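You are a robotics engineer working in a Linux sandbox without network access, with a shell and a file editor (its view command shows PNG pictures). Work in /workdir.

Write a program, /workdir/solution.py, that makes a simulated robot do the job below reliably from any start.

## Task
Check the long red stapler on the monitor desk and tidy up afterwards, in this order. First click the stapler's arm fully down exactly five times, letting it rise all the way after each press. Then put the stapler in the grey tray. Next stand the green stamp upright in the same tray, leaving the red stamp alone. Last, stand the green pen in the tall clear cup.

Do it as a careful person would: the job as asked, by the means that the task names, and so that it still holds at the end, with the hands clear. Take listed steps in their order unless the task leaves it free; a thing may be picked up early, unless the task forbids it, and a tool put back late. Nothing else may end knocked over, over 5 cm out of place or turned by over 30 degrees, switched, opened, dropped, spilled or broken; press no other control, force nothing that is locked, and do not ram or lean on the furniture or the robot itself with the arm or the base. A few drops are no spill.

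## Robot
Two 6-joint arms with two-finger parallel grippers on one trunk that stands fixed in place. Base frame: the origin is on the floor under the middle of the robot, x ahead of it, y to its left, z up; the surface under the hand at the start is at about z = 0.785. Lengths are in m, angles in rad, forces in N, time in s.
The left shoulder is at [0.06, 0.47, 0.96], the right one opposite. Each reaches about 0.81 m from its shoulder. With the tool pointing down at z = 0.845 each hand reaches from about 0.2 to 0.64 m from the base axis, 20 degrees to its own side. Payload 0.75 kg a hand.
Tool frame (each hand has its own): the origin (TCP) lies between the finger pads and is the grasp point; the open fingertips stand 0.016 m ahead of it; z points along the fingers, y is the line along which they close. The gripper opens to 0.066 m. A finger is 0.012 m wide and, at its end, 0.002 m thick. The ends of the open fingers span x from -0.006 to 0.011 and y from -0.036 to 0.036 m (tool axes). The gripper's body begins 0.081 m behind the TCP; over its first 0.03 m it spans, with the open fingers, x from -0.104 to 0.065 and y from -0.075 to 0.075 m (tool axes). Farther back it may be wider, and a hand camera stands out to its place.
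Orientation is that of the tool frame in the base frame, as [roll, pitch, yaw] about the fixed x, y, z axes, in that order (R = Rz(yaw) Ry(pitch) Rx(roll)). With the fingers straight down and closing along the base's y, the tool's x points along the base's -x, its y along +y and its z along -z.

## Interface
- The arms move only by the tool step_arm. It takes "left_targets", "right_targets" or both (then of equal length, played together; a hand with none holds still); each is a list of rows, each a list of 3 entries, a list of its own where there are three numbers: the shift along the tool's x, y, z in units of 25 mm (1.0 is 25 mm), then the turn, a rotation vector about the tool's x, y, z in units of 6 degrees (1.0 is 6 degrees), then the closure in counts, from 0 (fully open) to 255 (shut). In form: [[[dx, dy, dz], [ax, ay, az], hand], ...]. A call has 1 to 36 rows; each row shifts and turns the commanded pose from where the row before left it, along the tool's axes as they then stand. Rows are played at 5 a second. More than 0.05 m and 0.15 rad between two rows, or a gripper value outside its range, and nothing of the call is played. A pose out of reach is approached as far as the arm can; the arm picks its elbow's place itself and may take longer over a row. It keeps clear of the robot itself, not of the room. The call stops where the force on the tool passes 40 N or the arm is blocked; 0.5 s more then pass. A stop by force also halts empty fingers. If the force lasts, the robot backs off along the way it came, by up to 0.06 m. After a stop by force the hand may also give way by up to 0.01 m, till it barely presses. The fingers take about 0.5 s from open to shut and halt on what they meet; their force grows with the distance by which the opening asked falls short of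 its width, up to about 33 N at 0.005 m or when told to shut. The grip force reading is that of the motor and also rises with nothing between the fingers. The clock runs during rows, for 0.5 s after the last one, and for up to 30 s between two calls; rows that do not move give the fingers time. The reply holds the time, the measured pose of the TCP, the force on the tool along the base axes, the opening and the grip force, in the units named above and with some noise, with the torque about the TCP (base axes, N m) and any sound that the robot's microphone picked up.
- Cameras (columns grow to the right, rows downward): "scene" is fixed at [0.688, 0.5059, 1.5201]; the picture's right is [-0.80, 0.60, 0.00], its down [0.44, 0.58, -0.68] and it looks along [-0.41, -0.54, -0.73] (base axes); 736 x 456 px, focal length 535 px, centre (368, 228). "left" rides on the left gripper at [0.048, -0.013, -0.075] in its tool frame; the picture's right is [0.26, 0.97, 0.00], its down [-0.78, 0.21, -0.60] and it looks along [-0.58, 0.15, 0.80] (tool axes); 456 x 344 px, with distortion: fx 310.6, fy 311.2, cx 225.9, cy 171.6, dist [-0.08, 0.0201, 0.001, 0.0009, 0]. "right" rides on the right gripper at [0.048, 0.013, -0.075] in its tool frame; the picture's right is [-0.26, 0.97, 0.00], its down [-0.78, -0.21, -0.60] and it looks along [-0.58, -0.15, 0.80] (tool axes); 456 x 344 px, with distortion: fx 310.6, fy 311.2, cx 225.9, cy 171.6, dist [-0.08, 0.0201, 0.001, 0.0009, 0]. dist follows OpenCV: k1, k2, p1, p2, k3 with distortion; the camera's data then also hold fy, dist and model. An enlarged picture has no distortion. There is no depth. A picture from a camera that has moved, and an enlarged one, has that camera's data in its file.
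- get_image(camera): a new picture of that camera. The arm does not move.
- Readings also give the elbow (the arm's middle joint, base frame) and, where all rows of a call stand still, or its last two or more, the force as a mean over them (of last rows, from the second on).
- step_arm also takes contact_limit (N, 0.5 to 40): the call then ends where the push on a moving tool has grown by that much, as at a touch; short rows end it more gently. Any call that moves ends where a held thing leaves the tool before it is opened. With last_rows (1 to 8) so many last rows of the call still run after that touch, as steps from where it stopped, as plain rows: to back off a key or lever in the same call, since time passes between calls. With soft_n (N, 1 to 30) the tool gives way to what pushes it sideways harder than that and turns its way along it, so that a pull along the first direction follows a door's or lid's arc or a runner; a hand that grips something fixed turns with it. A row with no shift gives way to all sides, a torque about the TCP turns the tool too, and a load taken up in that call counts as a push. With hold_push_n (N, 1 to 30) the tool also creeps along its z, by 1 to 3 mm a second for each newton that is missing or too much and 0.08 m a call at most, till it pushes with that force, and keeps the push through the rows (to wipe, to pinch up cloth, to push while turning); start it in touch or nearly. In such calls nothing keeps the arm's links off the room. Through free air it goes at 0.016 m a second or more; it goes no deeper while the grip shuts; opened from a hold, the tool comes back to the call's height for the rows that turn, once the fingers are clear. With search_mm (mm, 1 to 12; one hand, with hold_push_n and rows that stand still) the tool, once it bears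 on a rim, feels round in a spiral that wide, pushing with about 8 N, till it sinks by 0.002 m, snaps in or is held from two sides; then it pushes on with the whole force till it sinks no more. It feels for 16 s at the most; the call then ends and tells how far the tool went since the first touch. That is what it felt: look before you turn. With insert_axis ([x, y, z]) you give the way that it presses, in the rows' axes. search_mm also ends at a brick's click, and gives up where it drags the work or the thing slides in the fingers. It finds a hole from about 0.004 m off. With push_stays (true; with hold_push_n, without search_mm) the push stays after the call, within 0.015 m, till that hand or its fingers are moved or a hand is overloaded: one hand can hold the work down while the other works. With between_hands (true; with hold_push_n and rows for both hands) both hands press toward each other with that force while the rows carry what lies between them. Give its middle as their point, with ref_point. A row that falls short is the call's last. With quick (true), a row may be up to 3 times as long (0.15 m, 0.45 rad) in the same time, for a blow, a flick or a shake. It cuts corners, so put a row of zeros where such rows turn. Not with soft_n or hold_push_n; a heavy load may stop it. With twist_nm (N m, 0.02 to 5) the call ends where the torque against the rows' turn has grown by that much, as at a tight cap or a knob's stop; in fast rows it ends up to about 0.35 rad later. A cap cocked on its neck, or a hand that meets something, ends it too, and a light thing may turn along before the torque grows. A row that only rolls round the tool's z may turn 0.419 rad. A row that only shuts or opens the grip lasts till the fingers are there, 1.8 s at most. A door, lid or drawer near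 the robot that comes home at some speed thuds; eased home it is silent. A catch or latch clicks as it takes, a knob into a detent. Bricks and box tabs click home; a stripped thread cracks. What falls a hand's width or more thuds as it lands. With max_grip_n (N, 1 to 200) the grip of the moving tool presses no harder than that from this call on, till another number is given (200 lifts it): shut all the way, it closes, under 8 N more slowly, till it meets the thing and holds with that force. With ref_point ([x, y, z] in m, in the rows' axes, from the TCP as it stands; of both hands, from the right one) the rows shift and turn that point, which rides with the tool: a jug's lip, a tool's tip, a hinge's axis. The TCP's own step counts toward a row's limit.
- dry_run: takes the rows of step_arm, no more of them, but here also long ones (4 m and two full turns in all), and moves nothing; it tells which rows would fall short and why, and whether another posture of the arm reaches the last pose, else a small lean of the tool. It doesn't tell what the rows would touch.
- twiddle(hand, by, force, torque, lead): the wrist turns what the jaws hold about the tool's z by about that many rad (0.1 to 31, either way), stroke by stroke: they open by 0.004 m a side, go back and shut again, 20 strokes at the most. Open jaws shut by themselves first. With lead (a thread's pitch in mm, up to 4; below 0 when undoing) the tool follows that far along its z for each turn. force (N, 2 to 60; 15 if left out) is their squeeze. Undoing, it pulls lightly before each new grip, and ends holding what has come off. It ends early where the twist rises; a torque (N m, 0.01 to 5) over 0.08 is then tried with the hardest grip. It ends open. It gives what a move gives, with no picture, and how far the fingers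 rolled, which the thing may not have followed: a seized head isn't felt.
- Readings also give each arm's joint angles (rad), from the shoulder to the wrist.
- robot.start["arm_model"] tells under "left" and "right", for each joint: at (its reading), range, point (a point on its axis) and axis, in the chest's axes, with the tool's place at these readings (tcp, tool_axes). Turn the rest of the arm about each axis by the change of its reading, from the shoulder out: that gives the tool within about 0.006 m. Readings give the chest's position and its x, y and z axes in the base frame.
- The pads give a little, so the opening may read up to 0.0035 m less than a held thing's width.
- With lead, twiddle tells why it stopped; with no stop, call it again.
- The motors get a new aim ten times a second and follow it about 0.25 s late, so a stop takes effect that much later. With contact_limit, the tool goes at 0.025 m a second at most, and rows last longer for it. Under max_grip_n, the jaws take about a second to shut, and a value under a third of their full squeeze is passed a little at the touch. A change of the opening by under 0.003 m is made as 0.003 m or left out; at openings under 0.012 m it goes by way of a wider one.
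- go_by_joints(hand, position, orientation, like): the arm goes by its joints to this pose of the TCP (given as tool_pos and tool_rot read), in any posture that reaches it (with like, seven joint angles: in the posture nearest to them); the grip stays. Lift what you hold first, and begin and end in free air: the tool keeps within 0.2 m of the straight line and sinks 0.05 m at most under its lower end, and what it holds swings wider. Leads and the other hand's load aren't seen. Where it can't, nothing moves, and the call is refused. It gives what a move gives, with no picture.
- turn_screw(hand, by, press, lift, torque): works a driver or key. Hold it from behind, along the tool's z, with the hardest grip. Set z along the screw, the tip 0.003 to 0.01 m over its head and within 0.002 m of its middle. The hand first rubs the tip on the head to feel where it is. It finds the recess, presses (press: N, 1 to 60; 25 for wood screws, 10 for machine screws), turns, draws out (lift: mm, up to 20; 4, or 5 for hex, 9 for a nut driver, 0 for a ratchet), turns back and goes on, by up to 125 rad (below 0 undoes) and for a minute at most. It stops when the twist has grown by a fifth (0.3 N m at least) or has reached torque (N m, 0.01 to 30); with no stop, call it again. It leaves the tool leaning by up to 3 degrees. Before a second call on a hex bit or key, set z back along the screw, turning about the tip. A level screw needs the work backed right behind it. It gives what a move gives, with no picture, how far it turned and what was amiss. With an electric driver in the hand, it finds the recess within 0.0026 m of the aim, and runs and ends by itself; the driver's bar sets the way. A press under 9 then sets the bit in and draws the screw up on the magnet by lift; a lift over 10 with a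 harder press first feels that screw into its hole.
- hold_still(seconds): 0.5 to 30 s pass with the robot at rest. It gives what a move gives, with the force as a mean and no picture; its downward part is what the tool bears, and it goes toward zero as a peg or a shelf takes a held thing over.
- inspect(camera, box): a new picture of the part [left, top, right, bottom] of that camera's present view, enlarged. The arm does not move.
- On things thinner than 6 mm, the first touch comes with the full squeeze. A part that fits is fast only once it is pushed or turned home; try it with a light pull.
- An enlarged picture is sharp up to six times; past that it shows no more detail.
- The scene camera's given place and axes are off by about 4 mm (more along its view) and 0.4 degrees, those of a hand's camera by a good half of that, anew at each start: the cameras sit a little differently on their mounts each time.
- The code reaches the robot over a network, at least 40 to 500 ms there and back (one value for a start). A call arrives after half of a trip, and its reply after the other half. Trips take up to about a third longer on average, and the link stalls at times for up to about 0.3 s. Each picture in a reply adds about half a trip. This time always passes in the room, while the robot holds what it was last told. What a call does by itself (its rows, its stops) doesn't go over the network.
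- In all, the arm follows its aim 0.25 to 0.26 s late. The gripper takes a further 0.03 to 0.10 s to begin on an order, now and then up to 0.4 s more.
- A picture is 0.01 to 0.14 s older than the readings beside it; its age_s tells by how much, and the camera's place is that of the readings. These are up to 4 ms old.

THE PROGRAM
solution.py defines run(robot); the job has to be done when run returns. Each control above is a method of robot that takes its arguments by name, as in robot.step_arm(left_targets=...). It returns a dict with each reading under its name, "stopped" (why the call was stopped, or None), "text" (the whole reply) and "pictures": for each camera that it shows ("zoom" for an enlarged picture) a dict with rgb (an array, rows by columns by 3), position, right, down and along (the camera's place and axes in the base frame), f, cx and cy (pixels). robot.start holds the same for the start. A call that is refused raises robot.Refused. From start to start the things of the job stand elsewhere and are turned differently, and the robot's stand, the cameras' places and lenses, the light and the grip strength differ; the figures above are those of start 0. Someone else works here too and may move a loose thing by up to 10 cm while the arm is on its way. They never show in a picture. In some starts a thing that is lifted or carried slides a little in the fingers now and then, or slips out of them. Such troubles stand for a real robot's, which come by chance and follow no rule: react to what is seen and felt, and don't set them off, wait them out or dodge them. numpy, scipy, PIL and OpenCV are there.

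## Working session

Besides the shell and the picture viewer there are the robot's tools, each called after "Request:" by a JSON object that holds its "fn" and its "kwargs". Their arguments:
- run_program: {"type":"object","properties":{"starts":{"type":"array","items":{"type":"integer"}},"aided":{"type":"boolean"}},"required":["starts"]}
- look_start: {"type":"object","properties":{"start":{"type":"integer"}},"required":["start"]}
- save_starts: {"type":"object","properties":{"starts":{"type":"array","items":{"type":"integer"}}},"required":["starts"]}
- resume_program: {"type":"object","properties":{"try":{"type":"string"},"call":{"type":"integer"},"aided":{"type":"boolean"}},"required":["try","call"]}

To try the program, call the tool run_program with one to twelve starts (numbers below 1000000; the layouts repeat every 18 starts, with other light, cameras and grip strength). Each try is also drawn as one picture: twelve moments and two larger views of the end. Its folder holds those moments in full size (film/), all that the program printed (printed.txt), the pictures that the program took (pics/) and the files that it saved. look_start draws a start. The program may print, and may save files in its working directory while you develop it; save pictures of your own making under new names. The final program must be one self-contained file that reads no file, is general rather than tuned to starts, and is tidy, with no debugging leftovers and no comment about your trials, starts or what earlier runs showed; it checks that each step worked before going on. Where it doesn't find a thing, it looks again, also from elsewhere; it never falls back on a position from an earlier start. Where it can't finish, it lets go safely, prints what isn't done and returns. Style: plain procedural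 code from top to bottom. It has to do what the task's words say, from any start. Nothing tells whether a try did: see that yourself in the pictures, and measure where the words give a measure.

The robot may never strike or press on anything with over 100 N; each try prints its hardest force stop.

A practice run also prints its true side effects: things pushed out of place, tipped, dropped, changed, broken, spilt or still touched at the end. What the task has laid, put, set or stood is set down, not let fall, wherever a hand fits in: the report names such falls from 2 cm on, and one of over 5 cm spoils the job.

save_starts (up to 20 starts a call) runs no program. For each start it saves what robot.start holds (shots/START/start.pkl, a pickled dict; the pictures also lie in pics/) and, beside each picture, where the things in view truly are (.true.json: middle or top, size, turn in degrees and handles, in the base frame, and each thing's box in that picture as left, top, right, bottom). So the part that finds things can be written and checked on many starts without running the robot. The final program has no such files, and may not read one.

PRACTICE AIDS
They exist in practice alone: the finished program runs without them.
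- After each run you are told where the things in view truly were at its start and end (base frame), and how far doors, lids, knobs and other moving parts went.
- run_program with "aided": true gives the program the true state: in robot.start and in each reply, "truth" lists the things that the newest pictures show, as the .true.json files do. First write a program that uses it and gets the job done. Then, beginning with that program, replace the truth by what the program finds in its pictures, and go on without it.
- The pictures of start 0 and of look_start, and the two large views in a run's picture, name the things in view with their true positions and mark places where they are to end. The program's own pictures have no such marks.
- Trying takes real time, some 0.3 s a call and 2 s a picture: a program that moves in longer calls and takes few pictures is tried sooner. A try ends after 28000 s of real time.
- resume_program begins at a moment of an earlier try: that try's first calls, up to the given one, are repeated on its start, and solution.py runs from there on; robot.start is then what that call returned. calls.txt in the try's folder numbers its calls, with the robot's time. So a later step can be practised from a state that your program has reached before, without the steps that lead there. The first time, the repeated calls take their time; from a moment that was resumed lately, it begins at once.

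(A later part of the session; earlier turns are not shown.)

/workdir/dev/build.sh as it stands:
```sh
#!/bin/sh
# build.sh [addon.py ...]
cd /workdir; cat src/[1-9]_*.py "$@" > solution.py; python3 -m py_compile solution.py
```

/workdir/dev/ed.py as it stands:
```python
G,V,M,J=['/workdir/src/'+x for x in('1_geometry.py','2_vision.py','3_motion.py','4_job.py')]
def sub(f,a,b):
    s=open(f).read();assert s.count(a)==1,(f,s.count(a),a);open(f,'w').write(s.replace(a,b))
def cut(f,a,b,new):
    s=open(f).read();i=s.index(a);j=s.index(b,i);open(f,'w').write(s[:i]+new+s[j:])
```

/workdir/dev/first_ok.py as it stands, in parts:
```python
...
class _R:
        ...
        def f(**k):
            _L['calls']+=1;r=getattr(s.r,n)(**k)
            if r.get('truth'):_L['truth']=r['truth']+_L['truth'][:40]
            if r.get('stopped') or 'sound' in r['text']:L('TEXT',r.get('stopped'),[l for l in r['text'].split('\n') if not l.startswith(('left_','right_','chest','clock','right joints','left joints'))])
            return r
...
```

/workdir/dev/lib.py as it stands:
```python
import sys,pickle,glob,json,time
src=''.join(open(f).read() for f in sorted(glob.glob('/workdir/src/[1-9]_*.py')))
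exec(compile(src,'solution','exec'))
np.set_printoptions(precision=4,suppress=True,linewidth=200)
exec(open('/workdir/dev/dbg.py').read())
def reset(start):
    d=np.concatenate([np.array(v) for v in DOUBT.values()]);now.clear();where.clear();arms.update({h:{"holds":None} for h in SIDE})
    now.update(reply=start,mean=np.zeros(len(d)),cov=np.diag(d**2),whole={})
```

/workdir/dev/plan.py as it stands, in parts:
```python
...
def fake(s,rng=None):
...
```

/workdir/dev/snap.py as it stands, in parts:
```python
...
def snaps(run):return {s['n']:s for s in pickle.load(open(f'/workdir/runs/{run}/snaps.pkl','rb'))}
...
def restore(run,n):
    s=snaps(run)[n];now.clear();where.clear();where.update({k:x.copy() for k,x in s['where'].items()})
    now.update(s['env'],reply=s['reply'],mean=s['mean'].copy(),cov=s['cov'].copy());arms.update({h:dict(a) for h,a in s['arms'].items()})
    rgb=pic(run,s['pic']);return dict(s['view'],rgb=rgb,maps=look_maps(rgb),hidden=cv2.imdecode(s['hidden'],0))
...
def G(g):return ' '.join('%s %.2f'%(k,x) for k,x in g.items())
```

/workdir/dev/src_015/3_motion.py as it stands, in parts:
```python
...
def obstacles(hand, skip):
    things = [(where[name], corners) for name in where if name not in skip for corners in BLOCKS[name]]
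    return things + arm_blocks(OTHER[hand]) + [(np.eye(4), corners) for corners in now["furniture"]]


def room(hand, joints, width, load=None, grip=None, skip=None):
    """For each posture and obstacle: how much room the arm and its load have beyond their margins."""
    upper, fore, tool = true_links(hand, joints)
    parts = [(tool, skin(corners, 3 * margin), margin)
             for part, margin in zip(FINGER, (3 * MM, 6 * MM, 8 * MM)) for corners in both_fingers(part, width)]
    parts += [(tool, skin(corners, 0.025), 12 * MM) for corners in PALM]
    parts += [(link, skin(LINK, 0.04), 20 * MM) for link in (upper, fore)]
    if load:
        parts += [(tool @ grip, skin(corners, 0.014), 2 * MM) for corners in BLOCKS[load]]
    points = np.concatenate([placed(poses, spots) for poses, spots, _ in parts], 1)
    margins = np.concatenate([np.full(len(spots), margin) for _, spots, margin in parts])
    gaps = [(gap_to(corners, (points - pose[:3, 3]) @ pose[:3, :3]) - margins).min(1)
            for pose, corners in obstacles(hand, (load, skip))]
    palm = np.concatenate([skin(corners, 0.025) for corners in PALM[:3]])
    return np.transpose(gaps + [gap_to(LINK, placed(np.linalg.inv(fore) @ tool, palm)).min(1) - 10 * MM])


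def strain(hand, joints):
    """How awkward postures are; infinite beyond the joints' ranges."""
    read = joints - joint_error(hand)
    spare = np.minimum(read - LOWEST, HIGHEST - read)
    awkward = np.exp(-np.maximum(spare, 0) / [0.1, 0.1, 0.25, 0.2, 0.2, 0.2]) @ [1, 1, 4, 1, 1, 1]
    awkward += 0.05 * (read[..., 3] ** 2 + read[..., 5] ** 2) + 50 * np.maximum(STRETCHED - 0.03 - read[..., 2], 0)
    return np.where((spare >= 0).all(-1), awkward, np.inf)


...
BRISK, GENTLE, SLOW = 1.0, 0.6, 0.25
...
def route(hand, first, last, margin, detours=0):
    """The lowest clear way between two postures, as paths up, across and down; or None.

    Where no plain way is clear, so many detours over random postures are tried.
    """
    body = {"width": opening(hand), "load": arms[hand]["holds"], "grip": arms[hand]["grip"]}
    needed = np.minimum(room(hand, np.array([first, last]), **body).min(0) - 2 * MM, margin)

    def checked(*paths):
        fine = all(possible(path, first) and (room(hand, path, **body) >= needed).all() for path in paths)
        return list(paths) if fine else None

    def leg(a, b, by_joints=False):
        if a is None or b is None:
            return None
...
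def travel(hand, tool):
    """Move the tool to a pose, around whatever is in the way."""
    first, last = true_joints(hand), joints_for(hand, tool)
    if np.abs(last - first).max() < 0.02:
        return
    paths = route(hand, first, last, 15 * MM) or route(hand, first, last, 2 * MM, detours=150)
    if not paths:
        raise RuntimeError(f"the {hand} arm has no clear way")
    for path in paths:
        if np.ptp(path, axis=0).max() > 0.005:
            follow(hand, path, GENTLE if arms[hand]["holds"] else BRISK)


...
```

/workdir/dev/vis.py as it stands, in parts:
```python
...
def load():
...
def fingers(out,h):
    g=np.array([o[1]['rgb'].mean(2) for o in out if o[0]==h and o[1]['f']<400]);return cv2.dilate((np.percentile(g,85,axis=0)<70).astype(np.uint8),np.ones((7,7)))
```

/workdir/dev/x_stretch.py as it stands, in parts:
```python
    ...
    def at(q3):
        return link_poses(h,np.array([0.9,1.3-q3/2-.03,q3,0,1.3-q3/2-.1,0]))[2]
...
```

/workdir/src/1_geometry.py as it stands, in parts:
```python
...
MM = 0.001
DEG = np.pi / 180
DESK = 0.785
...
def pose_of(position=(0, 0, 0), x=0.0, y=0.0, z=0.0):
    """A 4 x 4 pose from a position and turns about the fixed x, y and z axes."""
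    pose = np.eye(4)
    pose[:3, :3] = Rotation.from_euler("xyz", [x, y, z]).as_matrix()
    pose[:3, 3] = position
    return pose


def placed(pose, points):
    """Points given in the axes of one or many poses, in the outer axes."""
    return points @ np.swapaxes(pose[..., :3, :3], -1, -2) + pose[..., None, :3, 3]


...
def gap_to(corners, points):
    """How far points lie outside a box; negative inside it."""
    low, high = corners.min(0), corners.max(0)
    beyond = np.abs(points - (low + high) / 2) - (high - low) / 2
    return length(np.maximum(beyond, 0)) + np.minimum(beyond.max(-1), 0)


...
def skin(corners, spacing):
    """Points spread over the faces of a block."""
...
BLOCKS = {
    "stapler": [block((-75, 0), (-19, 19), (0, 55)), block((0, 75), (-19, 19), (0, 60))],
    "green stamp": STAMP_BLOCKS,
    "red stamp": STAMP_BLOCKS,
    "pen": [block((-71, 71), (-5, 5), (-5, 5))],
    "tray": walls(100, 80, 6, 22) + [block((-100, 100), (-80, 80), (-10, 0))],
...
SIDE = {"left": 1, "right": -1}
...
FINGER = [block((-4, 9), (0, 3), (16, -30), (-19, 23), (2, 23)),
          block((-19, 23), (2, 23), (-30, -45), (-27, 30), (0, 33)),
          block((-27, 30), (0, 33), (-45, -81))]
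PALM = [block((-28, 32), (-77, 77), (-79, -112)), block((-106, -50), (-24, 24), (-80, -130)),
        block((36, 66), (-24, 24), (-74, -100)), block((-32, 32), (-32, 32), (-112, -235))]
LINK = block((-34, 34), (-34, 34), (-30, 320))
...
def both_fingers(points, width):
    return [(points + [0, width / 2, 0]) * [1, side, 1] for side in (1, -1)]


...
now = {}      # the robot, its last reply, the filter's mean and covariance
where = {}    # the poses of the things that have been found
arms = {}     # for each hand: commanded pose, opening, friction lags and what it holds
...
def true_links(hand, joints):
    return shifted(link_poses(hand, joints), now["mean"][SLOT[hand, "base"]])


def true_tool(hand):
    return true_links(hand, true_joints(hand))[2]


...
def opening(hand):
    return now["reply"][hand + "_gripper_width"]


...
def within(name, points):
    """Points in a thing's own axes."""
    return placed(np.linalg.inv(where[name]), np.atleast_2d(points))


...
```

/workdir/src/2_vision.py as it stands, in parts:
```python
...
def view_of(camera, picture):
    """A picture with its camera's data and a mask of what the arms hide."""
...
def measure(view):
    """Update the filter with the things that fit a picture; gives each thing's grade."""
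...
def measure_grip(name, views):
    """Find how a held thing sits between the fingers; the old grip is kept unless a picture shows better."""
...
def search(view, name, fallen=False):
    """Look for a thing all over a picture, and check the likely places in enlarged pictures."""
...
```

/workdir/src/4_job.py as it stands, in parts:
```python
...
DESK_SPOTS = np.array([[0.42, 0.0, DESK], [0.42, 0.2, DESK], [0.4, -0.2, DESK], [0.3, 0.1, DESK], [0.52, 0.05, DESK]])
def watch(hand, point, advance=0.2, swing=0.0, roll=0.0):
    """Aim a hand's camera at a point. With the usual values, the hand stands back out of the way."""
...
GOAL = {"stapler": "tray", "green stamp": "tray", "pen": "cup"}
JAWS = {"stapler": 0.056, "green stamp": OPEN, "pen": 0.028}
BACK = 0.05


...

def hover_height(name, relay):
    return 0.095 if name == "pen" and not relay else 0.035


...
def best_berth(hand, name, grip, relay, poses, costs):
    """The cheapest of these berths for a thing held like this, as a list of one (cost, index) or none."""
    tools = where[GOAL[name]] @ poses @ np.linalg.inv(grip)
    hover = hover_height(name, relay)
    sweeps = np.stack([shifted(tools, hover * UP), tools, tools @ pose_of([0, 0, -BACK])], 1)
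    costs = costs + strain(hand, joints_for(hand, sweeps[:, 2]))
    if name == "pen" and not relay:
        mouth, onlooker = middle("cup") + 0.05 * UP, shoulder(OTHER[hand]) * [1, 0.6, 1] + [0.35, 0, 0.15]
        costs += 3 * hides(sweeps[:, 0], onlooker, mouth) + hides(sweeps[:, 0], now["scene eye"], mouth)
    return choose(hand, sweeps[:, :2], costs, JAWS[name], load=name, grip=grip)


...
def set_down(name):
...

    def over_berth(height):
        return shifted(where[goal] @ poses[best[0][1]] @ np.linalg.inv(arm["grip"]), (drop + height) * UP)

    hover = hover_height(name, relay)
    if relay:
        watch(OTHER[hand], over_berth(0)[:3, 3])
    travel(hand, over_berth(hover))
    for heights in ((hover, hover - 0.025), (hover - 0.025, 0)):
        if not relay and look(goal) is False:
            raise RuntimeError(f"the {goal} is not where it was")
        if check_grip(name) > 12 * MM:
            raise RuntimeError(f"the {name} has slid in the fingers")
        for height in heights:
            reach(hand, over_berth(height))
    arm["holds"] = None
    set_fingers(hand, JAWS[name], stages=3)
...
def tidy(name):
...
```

View /workdir/dev/s.png

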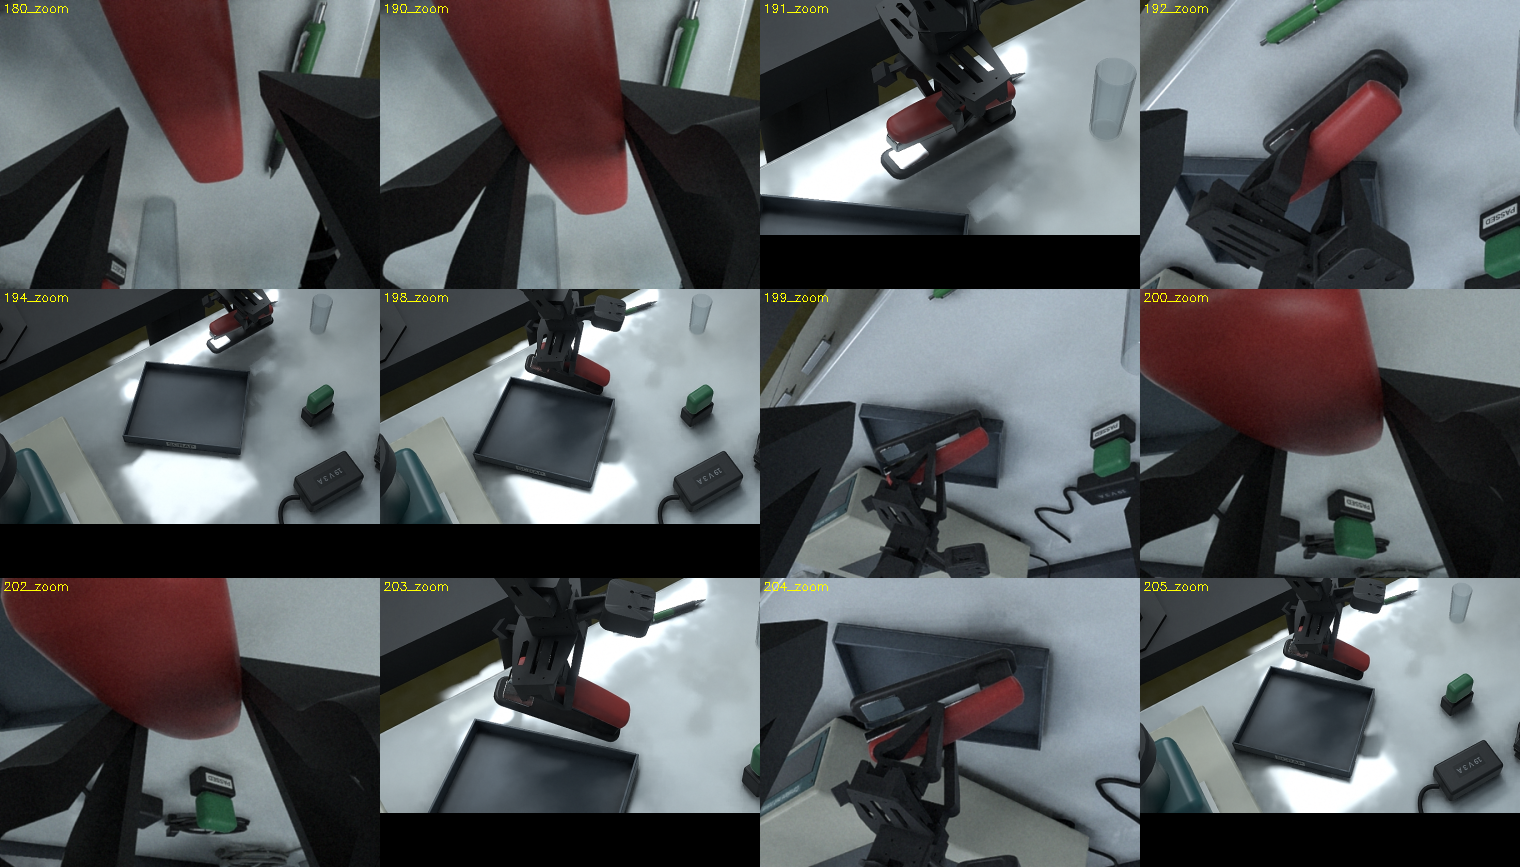

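```bash
cd /workdir && dev/build.sh dev/dbg.py dev/log.py && cat dev/t50.py && for r in 015 016 017; do python3 dev/t50.py $r 2>&1 | tail -25; done | cut -c1-200
```

```text
import re,glob,sys
import numpy as np
from scipy.spatial.transform import Rotation as R
for d in sorted(glob.glob('runs/01[3-9]_start*')+glob.glob('runs/02*_start*')):
    if len(sys.argv)>1 and not any(a in d for a in sys.argv[1:]):continue
    try:ls=open(d+'/log.txt').read().split('\n')
    except: continue
    out=[];see=[]
    for l in ls:
        if '== set_down' in l:out.append('| '+l.split('set_down ')[1][-5:])
        if ' see ' in l:see.append(l)
        if 'TCP in thing' in l:
            v=[np.array(x.split(),float) for x in re.findall(r'\[([^\]]*)\]',l)]
            n='pen' if 'pen' in l else 'gre' if 'green' in l else 'sta'
            cams=set(s.split()[4][0] for s in see[-3:] if n+'+' in s)
            out.append('%.0f/%.0f%s'%(np.linalg.norm(v[0]),np.linalg.norm(v[1]),''.join(sorted(cams))))
    print(d[5:].replace('_start',' '),' '.join(out))
015 54 | apler 1/1lrs 1/1lrs 1/0lrs | stamp 1/2l 1/1rs 1/0rs | stamp 1/0lrs 1/0rs 0/0rs | pen 3/1lrs 1/1r 1/1r
015 55 | apler 2/1lrs 6/9lrs 0/0lrs | apler 2/0lrs 1/0lrs 1/1lrs | stamp 4/1ls 1/1lrs 1/0lr | stamp 2/0lrs 1/1lrs 1/1lrs | pen 4/3s 3/4rs 0/1rs
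015 56 | apler 2/2ls 1/1s 1/0s | stamp 1/1lr 1/1rs 0/0rs | pen 2/1rs 1/1rs 1/0rs
015 57 | apler 0/1lrs 1/1lrs 0/0lrs | stamp 3/1lr 21/1lrs 1/0lrs | pen 2/1r 2/1rs 1/0rs
015 58 | apler 2/1lrs | apler 0/1lrs 1/1lr 1/1lr | stamp 1/0lr 5/5lrs 0/0lrs | pen 3/2rs 3/2rs 1/0rs
015 59 | apler 1/1lrs 3/2lr 1/1lr | stamp 2/1l 2/2lr 0/0lr | pen 3/1r | pen 1/1r 2/1rs 2/0rs
015 60 | apler 2/1lrs 3/2lrs 1/1lrs | stamp 2/2r 1/1r 0/1r | pen 3/3s 2/4s 1/0rs
015 61 | apler 2/1ls 8/1lr 1/1lr | stamp 1/0l | stamp 0/0l 3/3ls 1/0ls | stamp 1/0lrs 1/1lrs 1/0lrs | pen 1/0r 1/1rs 0/0rs
015 62 | apler 2/2lrs 1/0lr 0/0lr | stamp 5/1lrs 2/1rs 0/0rs | pen 3/3r 2/2rs 2/0rs
015 63 | apler 1/0lrs 1/0rs 1/1rs | stamp 1/1lrs 0/0lrs 1/0lrs | stamp 2/0lrs 1/1rs 1/0rs | pen 1/1rs 3/1rs 2/1rs
015 64 | apler 1/1lrs 0/0lrs 0/1lrs | stamp 3/1lrs 2/3lrs 2/2lrs | stamp 1/1lrs 1/1lrs 0/0lrs | pen 5/4s 28/19s 13/25s
015 65 | apler 2/1lrs 2/2lrs 0/0lrs | stamp 2/1lrs 1/0lr 1/0lr | pen 1/0s 1/2rs 0/1rs
016 64 | apler 1/1lrs 0/0lrs 0/1lrs | stamp 3/3lrs 1/0lrs 0/0lrs | stamp 2/1lrs 6/5lrs 0/0lrs | pen 7/6s 6/8rs | pen 0/0rs 1/0rs 0/0rs
016 66 | apler 1/1lr 1/0lrs 1/0lrs | apler 1/1lrs 1/1lrs 0/0lrs | stamp 2/0lr 1/0lrs 1/0lrs | stamp 2/0lr 1/1rs 0/0rs | pen 3/0rs 1/1rs 1/0rs
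016 67 | apler 1/0lrs 0/0lrs 0/0lrs | apler 1/0lrs 0/0lr 1/0lr | stamp 4/1rs 0/1rs 1/0r | pen 3/1rs 1/0rs 1/0rs
016 68 | apler 1/1lrs 0/1lrs 1/0lrs | stamp 10/1lrs 1/1lrs 0/0lrs | stamp 2/1lrs 0/1lr 0/1lr | pen 10/13 4/4lr 1/1lr
016 69 | apler 2/1lrs 1/1rs 1/0rs | stamp 1/1lr 2/1lrs 1/1rs | pen 1/1r 1/1rs 1/0rs
016 70 | apler 2/2lrs 0/0lrs 1/0lrs | apler 1/1lrs 2/1lrs 1/0lrs | stamp 3/1lrs 1/0 1/0 | stamp 2/1lrs 1/0lr 0/0lr | pen 1/1r 0/1rs 0/0rs
016 71 | apler 1/1lrs 2/1lrs 1/0lrs | apler 2/1lrs 0/0lrs 1/0lrs | stamp 4/1lr 1/1lrs 1/0lrs | stamp 1/0lrs 1/0lr 1/0lr | pen 3/2rs 2/2rs 0/0rs
016 72 | apler 2/1lrs 2/1 1/1 | stamp 1/0ls 1/0lrs 0/0lr | stamp 1/0lrs 1/0lrs 1/0lrs | pen 8/6r 3/2lrs 2/1lrs
016 73 | apler 0/1lrs 2/1lrs 1/1lrs | apler 2/1lrs 0/1lrs 0/0lrs | stamp 5/13 3/2lr 8/8l | stamp 23/3lrs 6/2lrs 0/0lrs | pen 4/3s 24/32rs | pen 2/1rs 3/2rs 0/1rs
016 74 | apler 1/0lrs 0/0 7/2 | stamp 8/2lrs 1/0rs 1/0rs | pen 5/1rs 2/2rs 1/0rs
016 75 | apler 1/1lrs 6/5lrs 1/0lrs | stamp 2/0lr | stamp 1/1l 1/1l 1/1 | stamp 1/1r 1/1lrs 3/3lrs | stamp 1/0lrs 31/1lrs | stamp 1/1lrs 1/0lrs 0/0lrs | pen 1/1r 3/1rs 1/1rs
016 76 | apler 1/0lr 1/1lrs 0/0lrs | stamp 2/1lr 2/1lrs 0/0rs | pen 3/2rs 2/2r 1/0r
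017 77 | apler 3/1lrs 2/3lrs 1/2lrs | stamp 2/1lrs 4/4lrs 1/0lrs | pen 3/0rs 3/1r 1/0r
017 78 | apler 2/1ls 0/1ls 1/0ls | stamp 1/1rs 3/2 1/1 | pen 2/2s 5/5rs 2/1rs
017 79 | apler 10/15lrs 2/1lrs 1/1lrs | stamp 2/1lrs 2/1ls 1/0ls | stamp 2/0lrs 10/4lrs 1/0lrs | pen 1/0rs 1/1rs 0/0rs
017 80 | apler 2/4lrs 1/1lrs 5/7lrs | apler 1/0lrs 1/0lrs 0/1lrs | stamp 3/1lrs 1/0r 1/0r | pen 2/2r 3/2rs 0/0rs
017 81 | apler 0/1ls 2/0s 1/1r | stamp 1/0lrs 1/0lrs 0/0lrs | stamp 1/0lrs 2/0rs 0/0rs | pen 2/0rs 3/1rs 0/0rs
017 82 | apler 1/1lrs 1/0lrs 1/1lrs | stamp 2/1lr 4/4lrs 1/0lrs | pen 1/1s 1/1rs 2/1rs
017 83 | apler 1/0lrs 0/0lrs 1/1lrs | stamp 2/1lr 4/3lr 1/0lr | pen 0/0 | pen 0/0 3/2rs 1/1rs
017 84 | apler 0/0lrs 2/1lrs 1/0lrs | apler 0/1lrs 2/1lrs 0/1lrs | stamp 2/1lrs 3/3lrs 0/0lrs | pen 3/1rs 4/1rs 0/0rs
017 85 | apler 1/1lrs 1/1lrs 0/0lrs | apler 1/0lrs 1/1lrs 0/0lrs | stamp 1/2lrs 1/1lr 0/0lr | pen 2/0rs 1/2rs 0/0rs
017 86 | apler 2/2ls 1/1ls 1/0ls | stamp 8/2lrs 2/1rs 3/1rs | stamp 3/1lrs 0/1lrs 1/0lrs | pen 1/1s 3/2rs 0/0rs
017 87 | apler 0/0lrs 1/1lrs 0/0rs | stamp 22/7lrs 1/0lrs 1/0lrs | pen 1/0rs 2/1rs 0/0rs
017 88 | apler 1/1lr 1/0lr 0/0lr | apler 1/1lrs 2/1lrs 1/1lrs | stamp 5/1lrs 2/1 1/0rs | stamp 2/1lrs 1/0lrs 0/0lrs | pen 1/1rs 3/1rs 1/0rs
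```

Request:
{"fn": "run_program", "kwargs": {"starts": [89]}}

```text
start 89: the program ran to its end; ended at 556 s after 373 calls; force stops 0; side effects: none; picture: runs/019_start89/film.png
truly, at the start (base frame, m): stapler arm middle [0.453, 0.013, 0.826], turned to -0.0 degrees (shut 0.0, open 9.0); stapler middle [0.454, 0.012, 0.801], turned 141.0 degrees; scrap tray top [0.416, -0.195, 0.788], turned 47.0 degrees; passed stamp middle [0.56, -0.02, 0.82], turned -90.0 degrees; pen middle [0.289, 0.035, 0.79], turned 80.0 degrees; tall sample cup middle [0.41, 0.122, 0.828], turned -59.0 degrees; scrap tray middle [0.416, -0.195, 0.796], turned 47.0 degrees; reject stamp middle [0.53, 0.25, 0.82], turned -90.0 degrees; computer power button middle [0.627, 0.185, 0.914], slid to -0.0 (shut 0.0, open 0.004); power adapter middle [0.665, -0.095, 0.801], turned -98.0 degrees
truly, at the end (base frame, m): stapler arm middle [0.393, -0.171, 0.829], turned to -0.0 degrees (shut 0.0, open 9.0); stapler middle [0.392, -0.172, 0.804], turned 47.0 degrees; scrap tray top [0.416, -0.194, 0.788], turned 47.0 degrees; passed stamp middle [0.477, -0.194, 0.823], turned -133.0 degrees; pen middle [0.399, 0.118, 0.859], turned -179.0 degrees; tall sample cup middle [0.41, 0.122, 0.828], turned -59.0 degrees; scrap tray middle [0.416, -0.194, 0.796], turned 47.0 degrees; power adapter middle [0.665, -0.095, 0.801], turned -98.0 degrees; reject stamp middle [0.53, 0.25, 0.82], turned -90.0 degrees; adapter cord middle [0.717, -0.254, 0.789]; computer power button middle [0.627, 0.185, 0.914], slid to -0.0 (shut 0.0, open 0.004)
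truly, parts that move: stapler arm turns from 0 (shut) to 9 (open) degrees: -0 at the start, -0 to 9 on the way, -0 at the end; computer power button slides from 0 (shut) to 4 (open) mm: -0 at the start, -0 to -0 on the way, -0 at the end
Trouble: the pen slipped out of the fingers.
Trouble: the left arm was stopped: stopped in row 1 (left hand): the held thing left the tool; the commanded pose is now the measured one.
All done.
```

```bash
cd /workdir && cat dev/snap.py; grep -n -E "PLAN|set_down|travel|TCP in|fingers" runs/019_start89/log.txt | sed -n 14,40p | cut -c1-170
```

```text
from lib import *
import lib,functools,os
@functools.lru_cache(None)
def snaps(run):return {s['n']:s for s in pickle.load(open(f'/workdir/runs/{run}/snaps.pkl','rb'))}
def pf(run,i):return sorted(glob.glob(f'/workdir/runs/{run}/pics/*_zoom.png'),key=lambda f:int(f.split('/')[-1].split('_')[0]))[i-1]
def pic(run,i):return cv2.imread(pf(run,i))[:,:,::-1].copy()
def restore(run,n):
    s=snaps(run)[n];now.clear();where.clear();where.update({k:x.copy() for k,x in s['where'].items()})
    now.update(s['env'],reply=s['reply'],mean=s['mean'].copy(),cov=s['cov'].copy());arms.update({h:dict(a) for h,a in s['arms'].items()})
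    rgb=pic(run,s['pic']);return dict(s['view'],rgb=rgb,maps=look_maps(rgb),hidden=cv2.imdecode(s['hidden'],0))
def whole(run,i,cam='scene'):
    j=json.load(open(pf(run,i)[:-3]+'json'));j={k:np.array(x) if isinstance(x,list) else x for k,x in j.items()};j['rgb']=pic(run,i);return view_of(cam,j)
def G(g):return ' '.join('%s %.2f'%(k,x) for k,x in g.items())
124: 134.0 c92 PLAN stapler left tilt 20 turn -0 [ 0.  0. 44.] RELAY
126: 137.7 c93  travel r [ 238. -258. 1125.] miss [-1.4  2.6  0.9] 1.0deg q [ 0.9 -0.5  1.9 -0.   1.3  0. ] w65.9
127: 144.6 c95  travel l [440.   20.4 875.8] miss [ 1.1  5.5 -6.6] 1.1deg q [-0.9  0.7  1.2  0.1  0.9 -0.3] w56.0
135: 161.4 c109  fingers l 0 ->32.9 32.8
137: 165.5 c111 == set_down stapler
141: 165.5 c114  look stapler True moved [-0.6 -0.4 -0.2] [ 0.3 -0.1  0.2] TCP in thing [ 0.1 -0.6 44.4] held
142: 168.8 c115  travel r [ 204.8 -242.  1115.1] miss [-0.1 -0.7 -0. ] 0.6deg q [ 1.  -0.5  1.9 -0.   1.4 -0. ] w65.9
143: 176.5 c117  travel l [339.4 -30.1 864.4] miss [0.3 1.  0.5] 0.5deg q [-1.   0.7  1.3 -0.2  0.9  0.7] w32.9
147: 176.5 c120  look stapler True moved [0.9 0.7 0.6] [ 0.  -0.5  0.2] TCP in thing [ 1.2 -1.3 45.3] held
153: 188.7 c131  look stapler True moved [-0.6  0.1 -0.2] [ 0.  -0.2 -0.1] TCP in thing [ 0.8 -1.4 44.9] held
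156: 197.2 c137  fingers l 0.056 ->55.9 0.1
158: 205.7 c139  travel l [ 192.5  229.6 1121.2] miss [ 2.8 -5.3 -2.9] 0.9deg q [-1.1 -0.6  1.9  0.   1.3 -0. ] w55.9
166: 206.9 c143 PLAN stapler right tilt 10 turn 180 [ 0.  0. 44.] 
168: 211.0 c144  travel l [ 193.   229.7 1121.5] miss [ 0.1 -0.4 -3.3] 1.2deg q [-1.1 -0.6  1.9  0.   1.3 -0. ] w65.9
169: 217.1 c146  travel r [341.5 -38.9 880. ] miss [ 2.5 -2.1  2.7] 0.6deg q [ 1.   0.6  1.3  0.1  1.1 -0.7] w56.0
177: 228.4 c156  fingers r 0 ->32.6 32.8
179: 232.5 c158 == set_down stapler
183: 232.5 c161  look stapler True moved [-0.7 -0.1  0.2] [ 0.5 -0.4  0.3] TCP in thing [-0.2  0.3 43.4] held
184: 235.3 c162  travel l [ 192.   222.5 1132. ] miss [ 0.4 -1.9  3.4] 0.6deg q [-1.1 -0.6  2.   0.   1.2 -0. ] w65.9
187: 242.1 c165  travel r [ 391.4 -175.   866. ] miss [ 0.4  0.8 -2.6] 0.5deg q [ 0.7  0.4  1.8  0.   0.9 -0.1] w32.6
193: 242.1 c169  look stapler True moved [ 0.  -0.7 -1. ] [ 0.9  0.1 -0.3] TCP in thing [-0.3  0.3 42.4] held
201: 250.9 c178  look stapler True moved [0.3 0.8 0.4] [-0.8 -0.1  0.2] TCP in thing [-0.6  0.5 42.9] held
204: 264.4 c187  fingers r 0.056 ->55.6 0.1
206: 272.1 c189  travel r [ 255.4 -296.2 1105.6] miss [ 0.9  1.  -0.7] 1.1deg q [ 0.7 -0.4  1.8 -0.   1.5  0. ] w55.6
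221: 273.4 c195 PLAN green stamp right tilt 50 turn 165 [ 0.  0. 52.] RELAY
223: 279.7 c196  travel l [ 259.6  272.8 1132.1] miss [ 0.6 -1.   0.7] 0.4deg q [-0.8 -0.6  2.   0.   1.2 -0. ] w65.9
224: 285.6 c197  travel r [548.4 -59.  869.5] miss [ 0.6 -1.8 -0.5] 0.6deg q [ 0.5  0.8  1.2  1.   0.7 -1.4] w65.7
```

```bash
cd /workdir && sed -n 185,192p runs/019_start89/log.txt | cut -c1-120; cat > dev/t60.py <<'E'
from snap import *
import re
n=int(re.search(r'v(\d+)',open('runs/019_start89/log.txt').read().split('\n')[191]).group(1))
restore('019_start89',n)
def js(k):
    j=json.load(open(f'runs/018_start89/pics/{k}_zoom.json'));j={a:np.array(x) if isinstance(x,list) else x for a,x in j.items()};j['rgb']=cv2.imread(f'runs/018_start89/pics/{k}_zoom.png')[:,:,::-1].copy();return j
mounts={h:next(s['view']['mount'] for s in snaps('019_start89').values() if s['view']['camera']==h) for h in SIDE}
def setpose(h,j):
    P=pose_of(j['position']);P[:3,:3]=Rotation.from_matrix(np.c_[j['right'],j['down'],j['along']]).as_matrix();T=P@np.linalg.inv(mounts[h])
    now['reply']=dict(now['reply']);now['reply'][h+'_tool_pos']=T[:3,3];now['reply'][h+'_tool_rot']=Rotation.from_matrix(T[:3,:3]).as_euler('xyz')
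for ks in [(202,203,204)]:
    setpose('right',js(ks[0]));setpose('left',js(ks[2]));del where['tray']
    vs=[view_of(c,js(k)) for c,k in zip(('right','scene','left'),ks)]
    g=arms['right']['grip'];measure_grip('stapler',vs)
    X=where['stapler'];print('TCP in thing',np.linalg.inv(arms['right']['grip'])[:3,3]*1e3,'pitch',np.arcsin(X[2,0])/DEG,'lowest',(placed(X,np.concatenate(BLOCKS['stapler']))[:,2].min()-DESK)*1e3,'tcp',true_tool('right')[:3,3], [G(measure(v)['stapler']) for v in vs])
E
python3 dev/t60.py
```

```text
 235.3 c163  see v062 scene f928 sta+100/64 gre+100/130 tra+97/100 cup+98/100
 235.3 c163  look tray True moved [ 0.   0.1 -0. ] [-0. -0.  0.] at [ 416.2 -197.9  784.6] err 
 242.1 c165  travel r [ 391.4 -175.   866. ] miss [ 0.4  0.8 -2.6] 0.5deg q [ 0.7  0.4  1.8  0.   0.9 -0.1] w32.6
 242.1 c166  see v063 scene f928 sta+100/77 gre+100/130 tra+100/72 pen?125/16 cup+98/100
 242.1 c166  look tray True moved [-0.1  0.3 -0. ] [-0. -0. -0.] at [ 416.1 -197.6  784.6] err 
 242.1 c169  see v064 right f292 sta+96/36 gre+95/130 tra?100/11
 242.1 c169  see v065 scene f1484 sta+100/77 gre?100/19 tra+96/41 pen?104/19
 242.1 c169  see v066 left f837 sta+93/69 tra+81/75
TCP in thing [ 3.6952  0.1334 48.7113] pitch 23.990119513152038 lowest 27.371498192002242 tcp [ 0.3905 -0.1724  0.889 ] ['seen 0.39 met 0.92 hits 0.36 misses 0.03', 'seen 0.77 met 0.97 hits 0.95 misses 0.02', 'seen 0.48 met 0.87 hits 0.59 misses 0.11']
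```

```bash
cd /workdir && grep -v ' see v' runs/019_start89/log.txt | grep -n -B9 -A3 '!!' | cut -c1-170; cat dev/plan.py
```

```text
208- 429.3 c291 PLAN pen left tilt 10 turn 180 [30.3  0.  13.1] 
209- 429.3 c291 == pick_up pen
210- 435.4 c292  travel r [ 172.7 -228.1 1111.2] miss [ 1.4 -0.6 -0.7] 0.8deg q [ 1.1 -0.5  1.9 -0.   1.5 -0. ] w65.9
211- 441.5 c294  travel l [293.1  72.2 852.2] miss [-1.1  1.7  1.6] 0.5deg q [-1.   0.4  1.7 -0.2  0.9  0.9] w27.9
212- 441.5 c296  look pen True moved [ 0.2 -0.1 -0. ] [-0.   0.   0.3] at [285.8  33.5 790. ] err 
213- 445.9 c298  reach l [292.2  67.2 824.6] miss [0.3 0.3 0.1] 0.3deg F [ 2.1 -3.5  7.2] w27.9
214- 445.9 c299  look pen True moved [-0.1 -0.  -0. ] [-0.   0.   0.1] at [285.8  33.5 790. ] err 
215- 448.3 c300  reach l [291.3  63.4 802.9] miss [-0.5 -0.6  0.2] 0.3deg F [-6.6 12.4  5.5] w27.9
216- 451.9 c303  fingers l 0 ->8.4 29.3
217: 455.8 c305 !! play the pen slipped out of the fingers
218- 455.8 c305 == back_off left
219- 455.8 c306 TEXT stopped in row 1 (left hand): the held thing left the tool; the commanded pose is now the measured one ['stopped in row 1 (left hand): the held thing
220: 456.8 c306 !! play the left arm was stopped: stopped in row 1 (left hand): the held thing left the tool; the commanded pose is now the measured one
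221- 461.8 c307  travel l [ 225.5  253.9 1117.8] miss [ 1.1 -4.2 -4.1] 1.7deg q [-0.9 -0.6  1.9  0.   1.4 -0. ] w0.0
222- 463.3 c308 == back_off right
223- 463.3 c308 == tidy pen
import warnings;warnings.simplefilter('ignore')
from lib import *
import lib
def fake(s,rng=None):
    st=pickle.load(open(f'shots/{s}/start.pkl','rb'));reset(dict(st))
    tp=true_poses(sum([json.load(open(f'shots/{s}/pics/000_{c}.true.json'))['things'] for c in('scene','left','right')],[]))
    tp.setdefault('red stamp',shifted(tp['green stamp'],[-.03,.27,0]))
    for n,p in tp.items():believe(n,p,RESTING)
    class R:
        Refused=KeyError
        def step_arm(self,**k):
            r=dict(now['reply'],stopped=None)
            for h in SIDE:
                if h+'_targets' in k:
                    rows=k[h+'_targets'];assert len(rows)<=36
                    for sh,tu,g in rows:
                        assert length(np.array(sh))<=2 and length(np.array(tu))*6*DEG<=.15
                        T=self.T[h];T=T@nudged(np.eye(4),np.r_[np.array(sh)*.025,np.array(tu)*6*DEG]);self.T[h]=T
                        now['q3']=min(now.get('q3',9),solve_joints(h,T)[2])
                    r[h+'_tool_pos']=T[:3,3];r[h+'_tool_rot']=Rotation.from_matrix(T[:3,:3]).as_euler('xyz');w=OPEN*(1-g/255)
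                    n=now.get('target');
                    if n: w=max(w,{'stapler':.037,'pen':.01,'green stamp':.024}[n])
                    r[h+'_gripper_width']=w;self.calls+=1;self.rows+=len(rows)
            return r
    rb=R();rb.T={h:read_tool(h) for h in SIDE};rb.calls=rb.rows=0
    FIRST_LAGS[:]=0
    now.update(robot=rb,clicks=0,whim=0,dice=np.random.default_rng(0))
    for h in SIDE:arms[h]={"aim": read_tool(h), "width": OPEN, "lags": FIRST_LAGS.copy(), "holds": None, "grip": None}
    fence_off();now['scene eye']=np.array(st['pictures']['scene']['position']);now['desk edge']=desk_edge(view_of('scene',st['pictures']['scene']))
    return rb
lib.look=lambda *a,**k:True;lib.find=lambda n:None;lib.check_grip=lambda n:0;lib.check_desk=lambda:None
def fpress(hand,touch):
    if now['clicks']==0:print('press',hand[0],'tilt %.0f'%(np.arccos(-touch[2,2])/DEG),'q3 %.1f'%joints_for(hand,touch)[2],end=' | ')
    now['clicks']=5
lib.press=fpress
_pg=plan_grasp
def pg(name,k):
    t=time.time();h,g,hl,r=_pg(name,k);T=where[name]@g;now['target']=name;now['grab']=1
    print(name[-5:],h[0],'tilt %.0f'%(np.arcsin(g[2,0])/DEG*-1),'turn %.0f'%(np.arctan2(-g[0,1],g[1,1])/DEG),'@%.0f'%(g[0,3]*1e3)*(name=='pen'),'RELAY'*r,'q3 %.1f'%joints_for(h,T)[2],end=' ');return h,g,hl,r
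lib.plan_grasp=pg
def cg(n):
    h=holder(n);now['cgn']=now.get('cgn',0)+1
    if n=='pen' and true_tool(h)[2,3]>.96:
        T=true_tool(h);eye=(true_tool(OTHER[h])@pose_of([.048,0,-.075]))[:3,3];end=middle('cup')+.06*UP;s=(end-eye)[:2];s/=length(s);se=(end-now['scene eye'])[:2];se/=length(se)
        print('eye',np.round(eye,2),'side %.2f/%.2f'%(abs(s@T[:2,1]),abs(se@T[:2,1])),'hid',hides(T[None],eye,end)*1,hides(T[None],now['scene eye'],end)*1,end=' ')
    return 0
lib.check_grip=cg
def sd(n,f=set_down):
    f(n);print('min%.2f |'%now.pop('q3'),end=' ')
lib.set_down=sd
if __name__=='__main__':
  for s in [int(a) for a in sys.argv[1:]] or range(18):
    rb=fake(s);print(s,end=' ');t=time.time()
    try:
        for h in SIDE:watch(h,DESK_SPOTS[0])
        for h in SIDE:
            for a in ((0.36, 0.3, 0.5), (0.36, -0.3, -0.5), (0.2, 0, 0)):watch(h,DESK_SPOTS[0] + [0, 0.05 * SIDE[h], 0],*a)
        click_stapler()
        for n in GOAL:tidy(n)
    except RuntimeError as e:print('!!!',e,end=' ')
    print(rb.calls,rb.rows,'%.0fs'%(time.time()-t))
```

```bash
cd /workdir && cp -r src dev/src_018 && cat > dev/t61.py <<'E'
from plan import *
_f=lib.follow
def fol(hand,path,pace):
    n=arms[hand]['holds']
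    if n and pace==GENTLE:
        P=placed(true_links(hand,path)[2]@arms[hand]['grip'],np.concatenate([skin(c,.01) for c in BLOCKS[n]]))
        now['hi']=max(now.get('hi',0),P[:,:,2].min(1).max()-DESK)
        Q=within('tray',P.reshape(-1,3)).reshape(P.shape)
        now['rim']=min(now.get('rim',1),min(gap_to(c,Q).min() for c in BLOCKS['tray'][:4]))
    _f(hand,path,pace)
lib.follow=fol
def sd2(n,f=set_down):
    f(n);OUT.append('%s%s hi%.0f rim%s'%(n[:3],'R'*arms['left' if now['h']=='left' else 'right']['relay'],now.pop('hi',0)*1e3,('%.0f'%(r*1e3) if (r:=now.pop('rim',1))<.06 else '-')))
def pg2(name,k):
    r=_pg0(name,k);now['target']=name;now['h']=r[0];return r
import plan;_pg0=plan._pg
lib.plan_grasp=pg2;lib.set_down=sd2;lib.check_grip=lambda n:0;lib.press=lambda h,t:now.update(clicks=5)
for s in [int(a) for a in sys.argv[1:]] or range(18):
    rb=fake(s);OUT=[]
    try:
        for h in SIDE:watch(h,DESK_SPOTS[0])
        for n in GOAL:tidy(n)
    except RuntimeError as e:OUT.append('!!! %s'%e)
    print(s,' | '.join(OUT),flush=True)
E
head -12 dev/lib.py; (python3 dev/t61.py 0 1 2 3 4 5 6 7 8 > dev/p1.txt 2>&1 & python3 dev/t61.py 9 10 11 12 13 14 15 16 17 > dev/p2.txt 2>&1; wait); cat dev/p1.txt dev/p2.txt
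```

```text
import sys,pickle,glob,json,time
src=''.join(open(f).read() for f in sorted(glob.glob('/workdir/src/[1-9]_*.py')))
exec(compile(src,'solution','exec'))
np.set_printoptions(precision=4,suppress=True,linewidth=200)
exec(open('/workdir/dev/dbg.py').read())
def reset(start):
    d=np.concatenate([np.array(v) for v in DOUBT.values()]);now.clear();where.clear();arms.update({h:{"holds":None} for h in SIDE})
    now.update(reply=start,mean=np.zeros(len(d)),cov=np.diag(d**2),whole={})
0 sta hi50 rim17 | greR hi35 rim27 | gre hi128 rim22 | pen hi150 rim-
1 staR hi35 rim29 | sta hi50 rim18 | greR hi85 rim33 | gre hi128 rim22 | pen hi125 rim-
2 sta hi50 rim17 | gre hi128 rim22 | pen hi150 rim-
3 sta hi63 rim19 | gre hi88 rim22 | pen hi150 rim-
4 sta hi63 rim18 | gre hi128 rim20 | pen hi150 rim-
5 sta hi50 rim17 | gre hi128 rim31 | pen hi150 rim-
6 sta hi50 rim17 | gre hi63 rim25 | pen hi127 rim-
7 sta hi50 rim18 | gre hi63 rim23 | pen hi150 rim-
8 sta hi63 rim19 | gre hi178 rim22 | pen hi125 rim-
9 sta hi50 rim17 | greR hi115 rim- | gre hi128 rim22 | pen hi190 rim-
10 sta hi50 rim19 | gre hi128 rim22 | pen hi125 rim-
11 sta hi50 rim18 | gre hi128 rim22 | pen hi150 rim-
12 staR hi125 rim41 | sta hi50 rim17 | gre hi128 rim22 | pen hi150 rim-
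13 staR hi35 rim- | sta hi63 rim20 | gre hi128 rim31 | pen hi125 rim-
14 sta hi63 rim19 | greR hi175 rim- | gre hi88 rim22 | pen hi150 rim-
15 sta hi63 rim22 | gre hi128 rim22 | pen hi150 rim-
16 staR hi35 rim22 | sta hi50 rim18 | greR hi175 rim57 | gre hi63 rim22 | pen hi190 rim-
17 staR hi92 rim13 | sta hi50 rim18 | gre hi63 rim20 | pen hi125 rim-
```

```bash
cd /workdir && python3 - <<'E'
import sys;sys.path.append('dev')
from ed import *
cut(M,'def room(hand','def strain(','''def gaps_between(parts, blocks):
    """For each posture and block: the room that (poses, points, margin) parts have beyond their margins."""
    points = np.concatenate([placed(poses, spots) for poses, spots, _ in parts], 1)
    margins = np.concatenate([np.full(len(spots), margin) for _, spots, margin in parts])
    return np.transpose([(gap_to(corners, (points - pose[:3, 3]) @ pose[:3, :3]) - margins).min(1)
                         for pose, corners in blocks])


def room(hand, joints, width, load=None, grip=None, skip=None, sway=1):
    """For each posture: the room of the arm and of its load to each obstacle, and of the hand to the forearm.

    The load's room is divided by `sway`.
    """
    upper, fore, tool = true_links(hand, joints)
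    blocks = obstacles(hand, (load, skip))
    parts = [(tool, skin(corners, 3 * margin), margin)
             for part, margin in zip(FINGER, (3 * MM, 6 * MM, 8 * MM)) for corners in both_fingers(part, width)]
    parts += [(tool, skin(corners, 0.025), 12 * MM) for corners in PALM]
    parts += [(link, skin(LINK, 0.04), 20 * MM) for link in (upper, fore)]
    gaps = gaps_between(parts, blocks)
    if load:
        parts = [(tool @ grip, skin(corners, 0.014), 2 * MM) for corners in BLOCKS[load]]
        gaps = np.c_[gaps, gaps_between(parts, blocks) / sway]
    palm = np.concatenate([skin(corners, 0.025) for corners in PALM[:3]])
    return np.c_[gaps, gap_to(LINK, placed(np.linalg.inv(fore) @ tool, palm)).min(1) - 10 * MM]


''')
sub(M,'''    Where no plain way is clear, so many detours over random postures are tried.
    """
    body = {"width": opening(hand), "load": arms[hand]["holds"], "grip": arms[hand]["grip"]}
''','''    A load gets twice the margin, as it may swing in the fingers. Where no plain way is clear, so
    many detours over random postures are tried.
    """
    body = {"width": opening(hand), "load": arms[hand]["holds"], "grip": arms[hand]["grip"], "sway": 2}
''')
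sub(M,'''    paths = route(hand, first, last, 15 * MM) or route(hand, first, last, 2 * MM, detours=150)
''','''    paths = (route(hand, first, last, 15 * MM) or route(hand, first, last, 8 * MM)
             or route(hand, first, last, 2 * MM, detours=150))
''')
sub(J,'''def hover_height(name, relay):
    return 0.095 if name == "pen" and not relay else 0.035
''','''def pauses(name, relay):
    """The heights over its berth at which a thing arrives, and at which it is last looked at."""
    return (0.095, 0.07) if name == "pen" and not relay else (0.035 if relay else 0.048, 0.01)
''')
sub(J,'''    hover = hover_height(name, relay)
    sweeps''','''    hover, _ = pauses(name, relay)
    sweeps''')
sub(J,'''    hover = hover_height(name, relay)
    if relay:''','''    hover, low = pauses(name, relay)
    if relay:''')
sub(J,'((hover, hover - 0.025), (hover - 0.025, 0))','((hover, low), (low, 0))')
E
sed -n 1,36p src/3_motion.py | tail -5; awk 'length > 120' src/*.py
sed -i 's/^lib.follow=fol/lib.follow=fol\n_r=lib.route\ndef rt(h,a,b,m,**k):\n    if m<.01:OUT.append("m%.0f"%(m*1e3))\n    return _r(h,a,b,m,**k)\nlib.route=rt/' dev/t61.py
(python3 dev/t61.py 0 1 2 3 4 5 6 7 8 > dev/p1.txt 2>&1 & python3 dev/t61.py 9 10 11 12 13 14 15 16 17 > dev/p2.txt 2>&1; wait); cat dev/p1.txt dev/p2.txt
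```

```text
        gaps = np.c_[gaps, gaps_between(parts, blocks) / sway]
    palm = np.concatenate([skin(corners, 0.025) for corners in PALM[:3]])
    return np.c_[gaps, gap_to(LINK, placed(np.linalg.inv(fore) @ tool, palm)).min(1) - 10 * MM]


0 sta hi51 rim28 | greR hi60 rim32 | gre hi115 rim29 | pen hi150 rim-
1 staR hi35 rim29 | sta hi51 rim26 | greR hi35 rim28 | gre hi115 rim25 | pen hi150 rim-
2 sta hi76 rim35 | gre hi141 rim33 | pen hi150 rim-
3 sta hi101 rim32 | gre hi191 rim33 | pen hi150 rim-
4 sta hi76 rim35 | gre hi203 rim33 | pen hi150 rim-
5 sta hi76 rim34 | gre hi141 rim40 | pen hi150 rim-
6 sta hi76 rim35 | gre hi101 rim40 | pen hi150 rim-
7 sta hi76 rim35 | gre hi101 rim40 | pen hi150 rim-
8 sta hi76 rim35 | gre hi203 rim33 | pen hi125 rim-
9 sta hi76 rim35 | greR hi115 rim- | gre hi141 rim33 | pen hi190 rim-
10 sta hi51 rim28 | gre hi141 rim33 | pen hi125 rim-
11 sta hi76 rim35 | gre hi191 rim33 | pen hi150 rim-
12 staR hi125 rim41 | sta hi76 rim34 | gre hi141 rim33 | pen hi125 rim-
13 staR hi85 rim- | sta hi101 rim35 | gre hi141 rim40 | pen hi125 rim-
14 sta hi76 rim35 | greR hi175 rim- | gre hi191 rim33 | pen hi150 rim-
15 sta hi101 rim35 | gre hi141 rim33 | pen hi125 rim-
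16 staR hi60 rim33 | sta hi51 rim28 | greR hi175 rim57 | gre hi101 rim33 | pen hi150 rim-
17 m8 | m2 | staR hi92 rim13 | sta hi76 rim33 | gre hi101 rim42 | pen hi125 rim-
```

```bash
cd /workdir && python3 - <<'E'
import sys;sys.path.append('dev')
from ed import *
sub(M,'"sway": 2}','"sway": 1.6}')
sub(M,'''    A load gets twice the margin, as it may swing in the fingers. Where no plain way is clear, so
    many detours over random postures are tried.''','''    A load gets a wider margin, as it may swing in the fingers. Where no plain way is clear, so
    many detours over random postures are tried.''')
sub(J,'''    return (0.095, 0.07) if name == "pen" and not relay else (0.035 if relay else 0.048, 0.01)
''','''    return (0.035, 0.01) if relay else PAUSES[name]
''')
sub(J,'''BACK = 0.05
''','''PAUSES = {"stapler": (0.048, 0.01), "green stamp": (0.035, 0.01), "pen": (0.095, 0.07)}
BACK = 0.05
''')
E
(python3 dev/t61.py 0 1 2 3 4 5 6 7 8 > dev/p1.txt 2>&1 & python3 dev/t61.py 9 10 11 12 13 14 15 16 17 > dev/p2.txt 2>&1; wait); cat dev/p1.txt dev/p2.txt
```

```text
0 sta hi51 rim28 | greR hi35 rim27 | gre hi115 rim22 | pen hi150 rim-
1 staR hi35 rim29 | sta hi51 rim26 | greR hi35 rim28 | gre hi115 rim22 | pen hi150 rim-
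2 sta hi51 rim28 | gre hi128 rim22 | pen hi150 rim-
3 sta hi51 rim28 | gre hi178 rim22 | pen hi150 rim-
4 sta hi51 rim28 | gre hi128 rim22 | pen hi150 rim-
5 sta hi51 rim28 | gre hi128 rim31 | pen hi150 rim-
6 sta hi51 rim28 | gre hi88 rim31 | pen hi150 rim-
7 sta hi51 rim28 | gre hi88 rim31 | pen hi150 rim-
8 sta hi75 rim31 | gre hi178 rim22 | pen hi125 rim-
9 sta hi51 rim28 | greR hi115 rim- | gre hi128 rim22 | pen hi190 rim-
10 sta hi51 rim28 | gre hi128 rim22 | pen hi125 rim-
11 sta hi51 rim28 | gre hi178 rim22 | pen hi150 rim-
12 staR hi125 rim41 | sta hi51 rim28 | gre hi128 rim22 | pen hi125 rim-
13 staR hi60 rim- | sta hi51 rim28 | gre hi128 rim31 | pen hi125 rim-
14 sta hi51 rim29 | greR hi175 rim- | gre hi178 rim22 | pen hi150 rim-
15 sta hi76 rim28 | gre hi128 rim22 | pen hi125 rim-
16 staR hi50 rim27 | sta hi51 rim28 | greR hi175 rim57 | gre hi88 rim22 | pen hi150 rim-
17 m8 | m2 | staR hi92 rim13 | sta hi51 rim28 | gre hi128 rim34 | pen hi125 rim-
```

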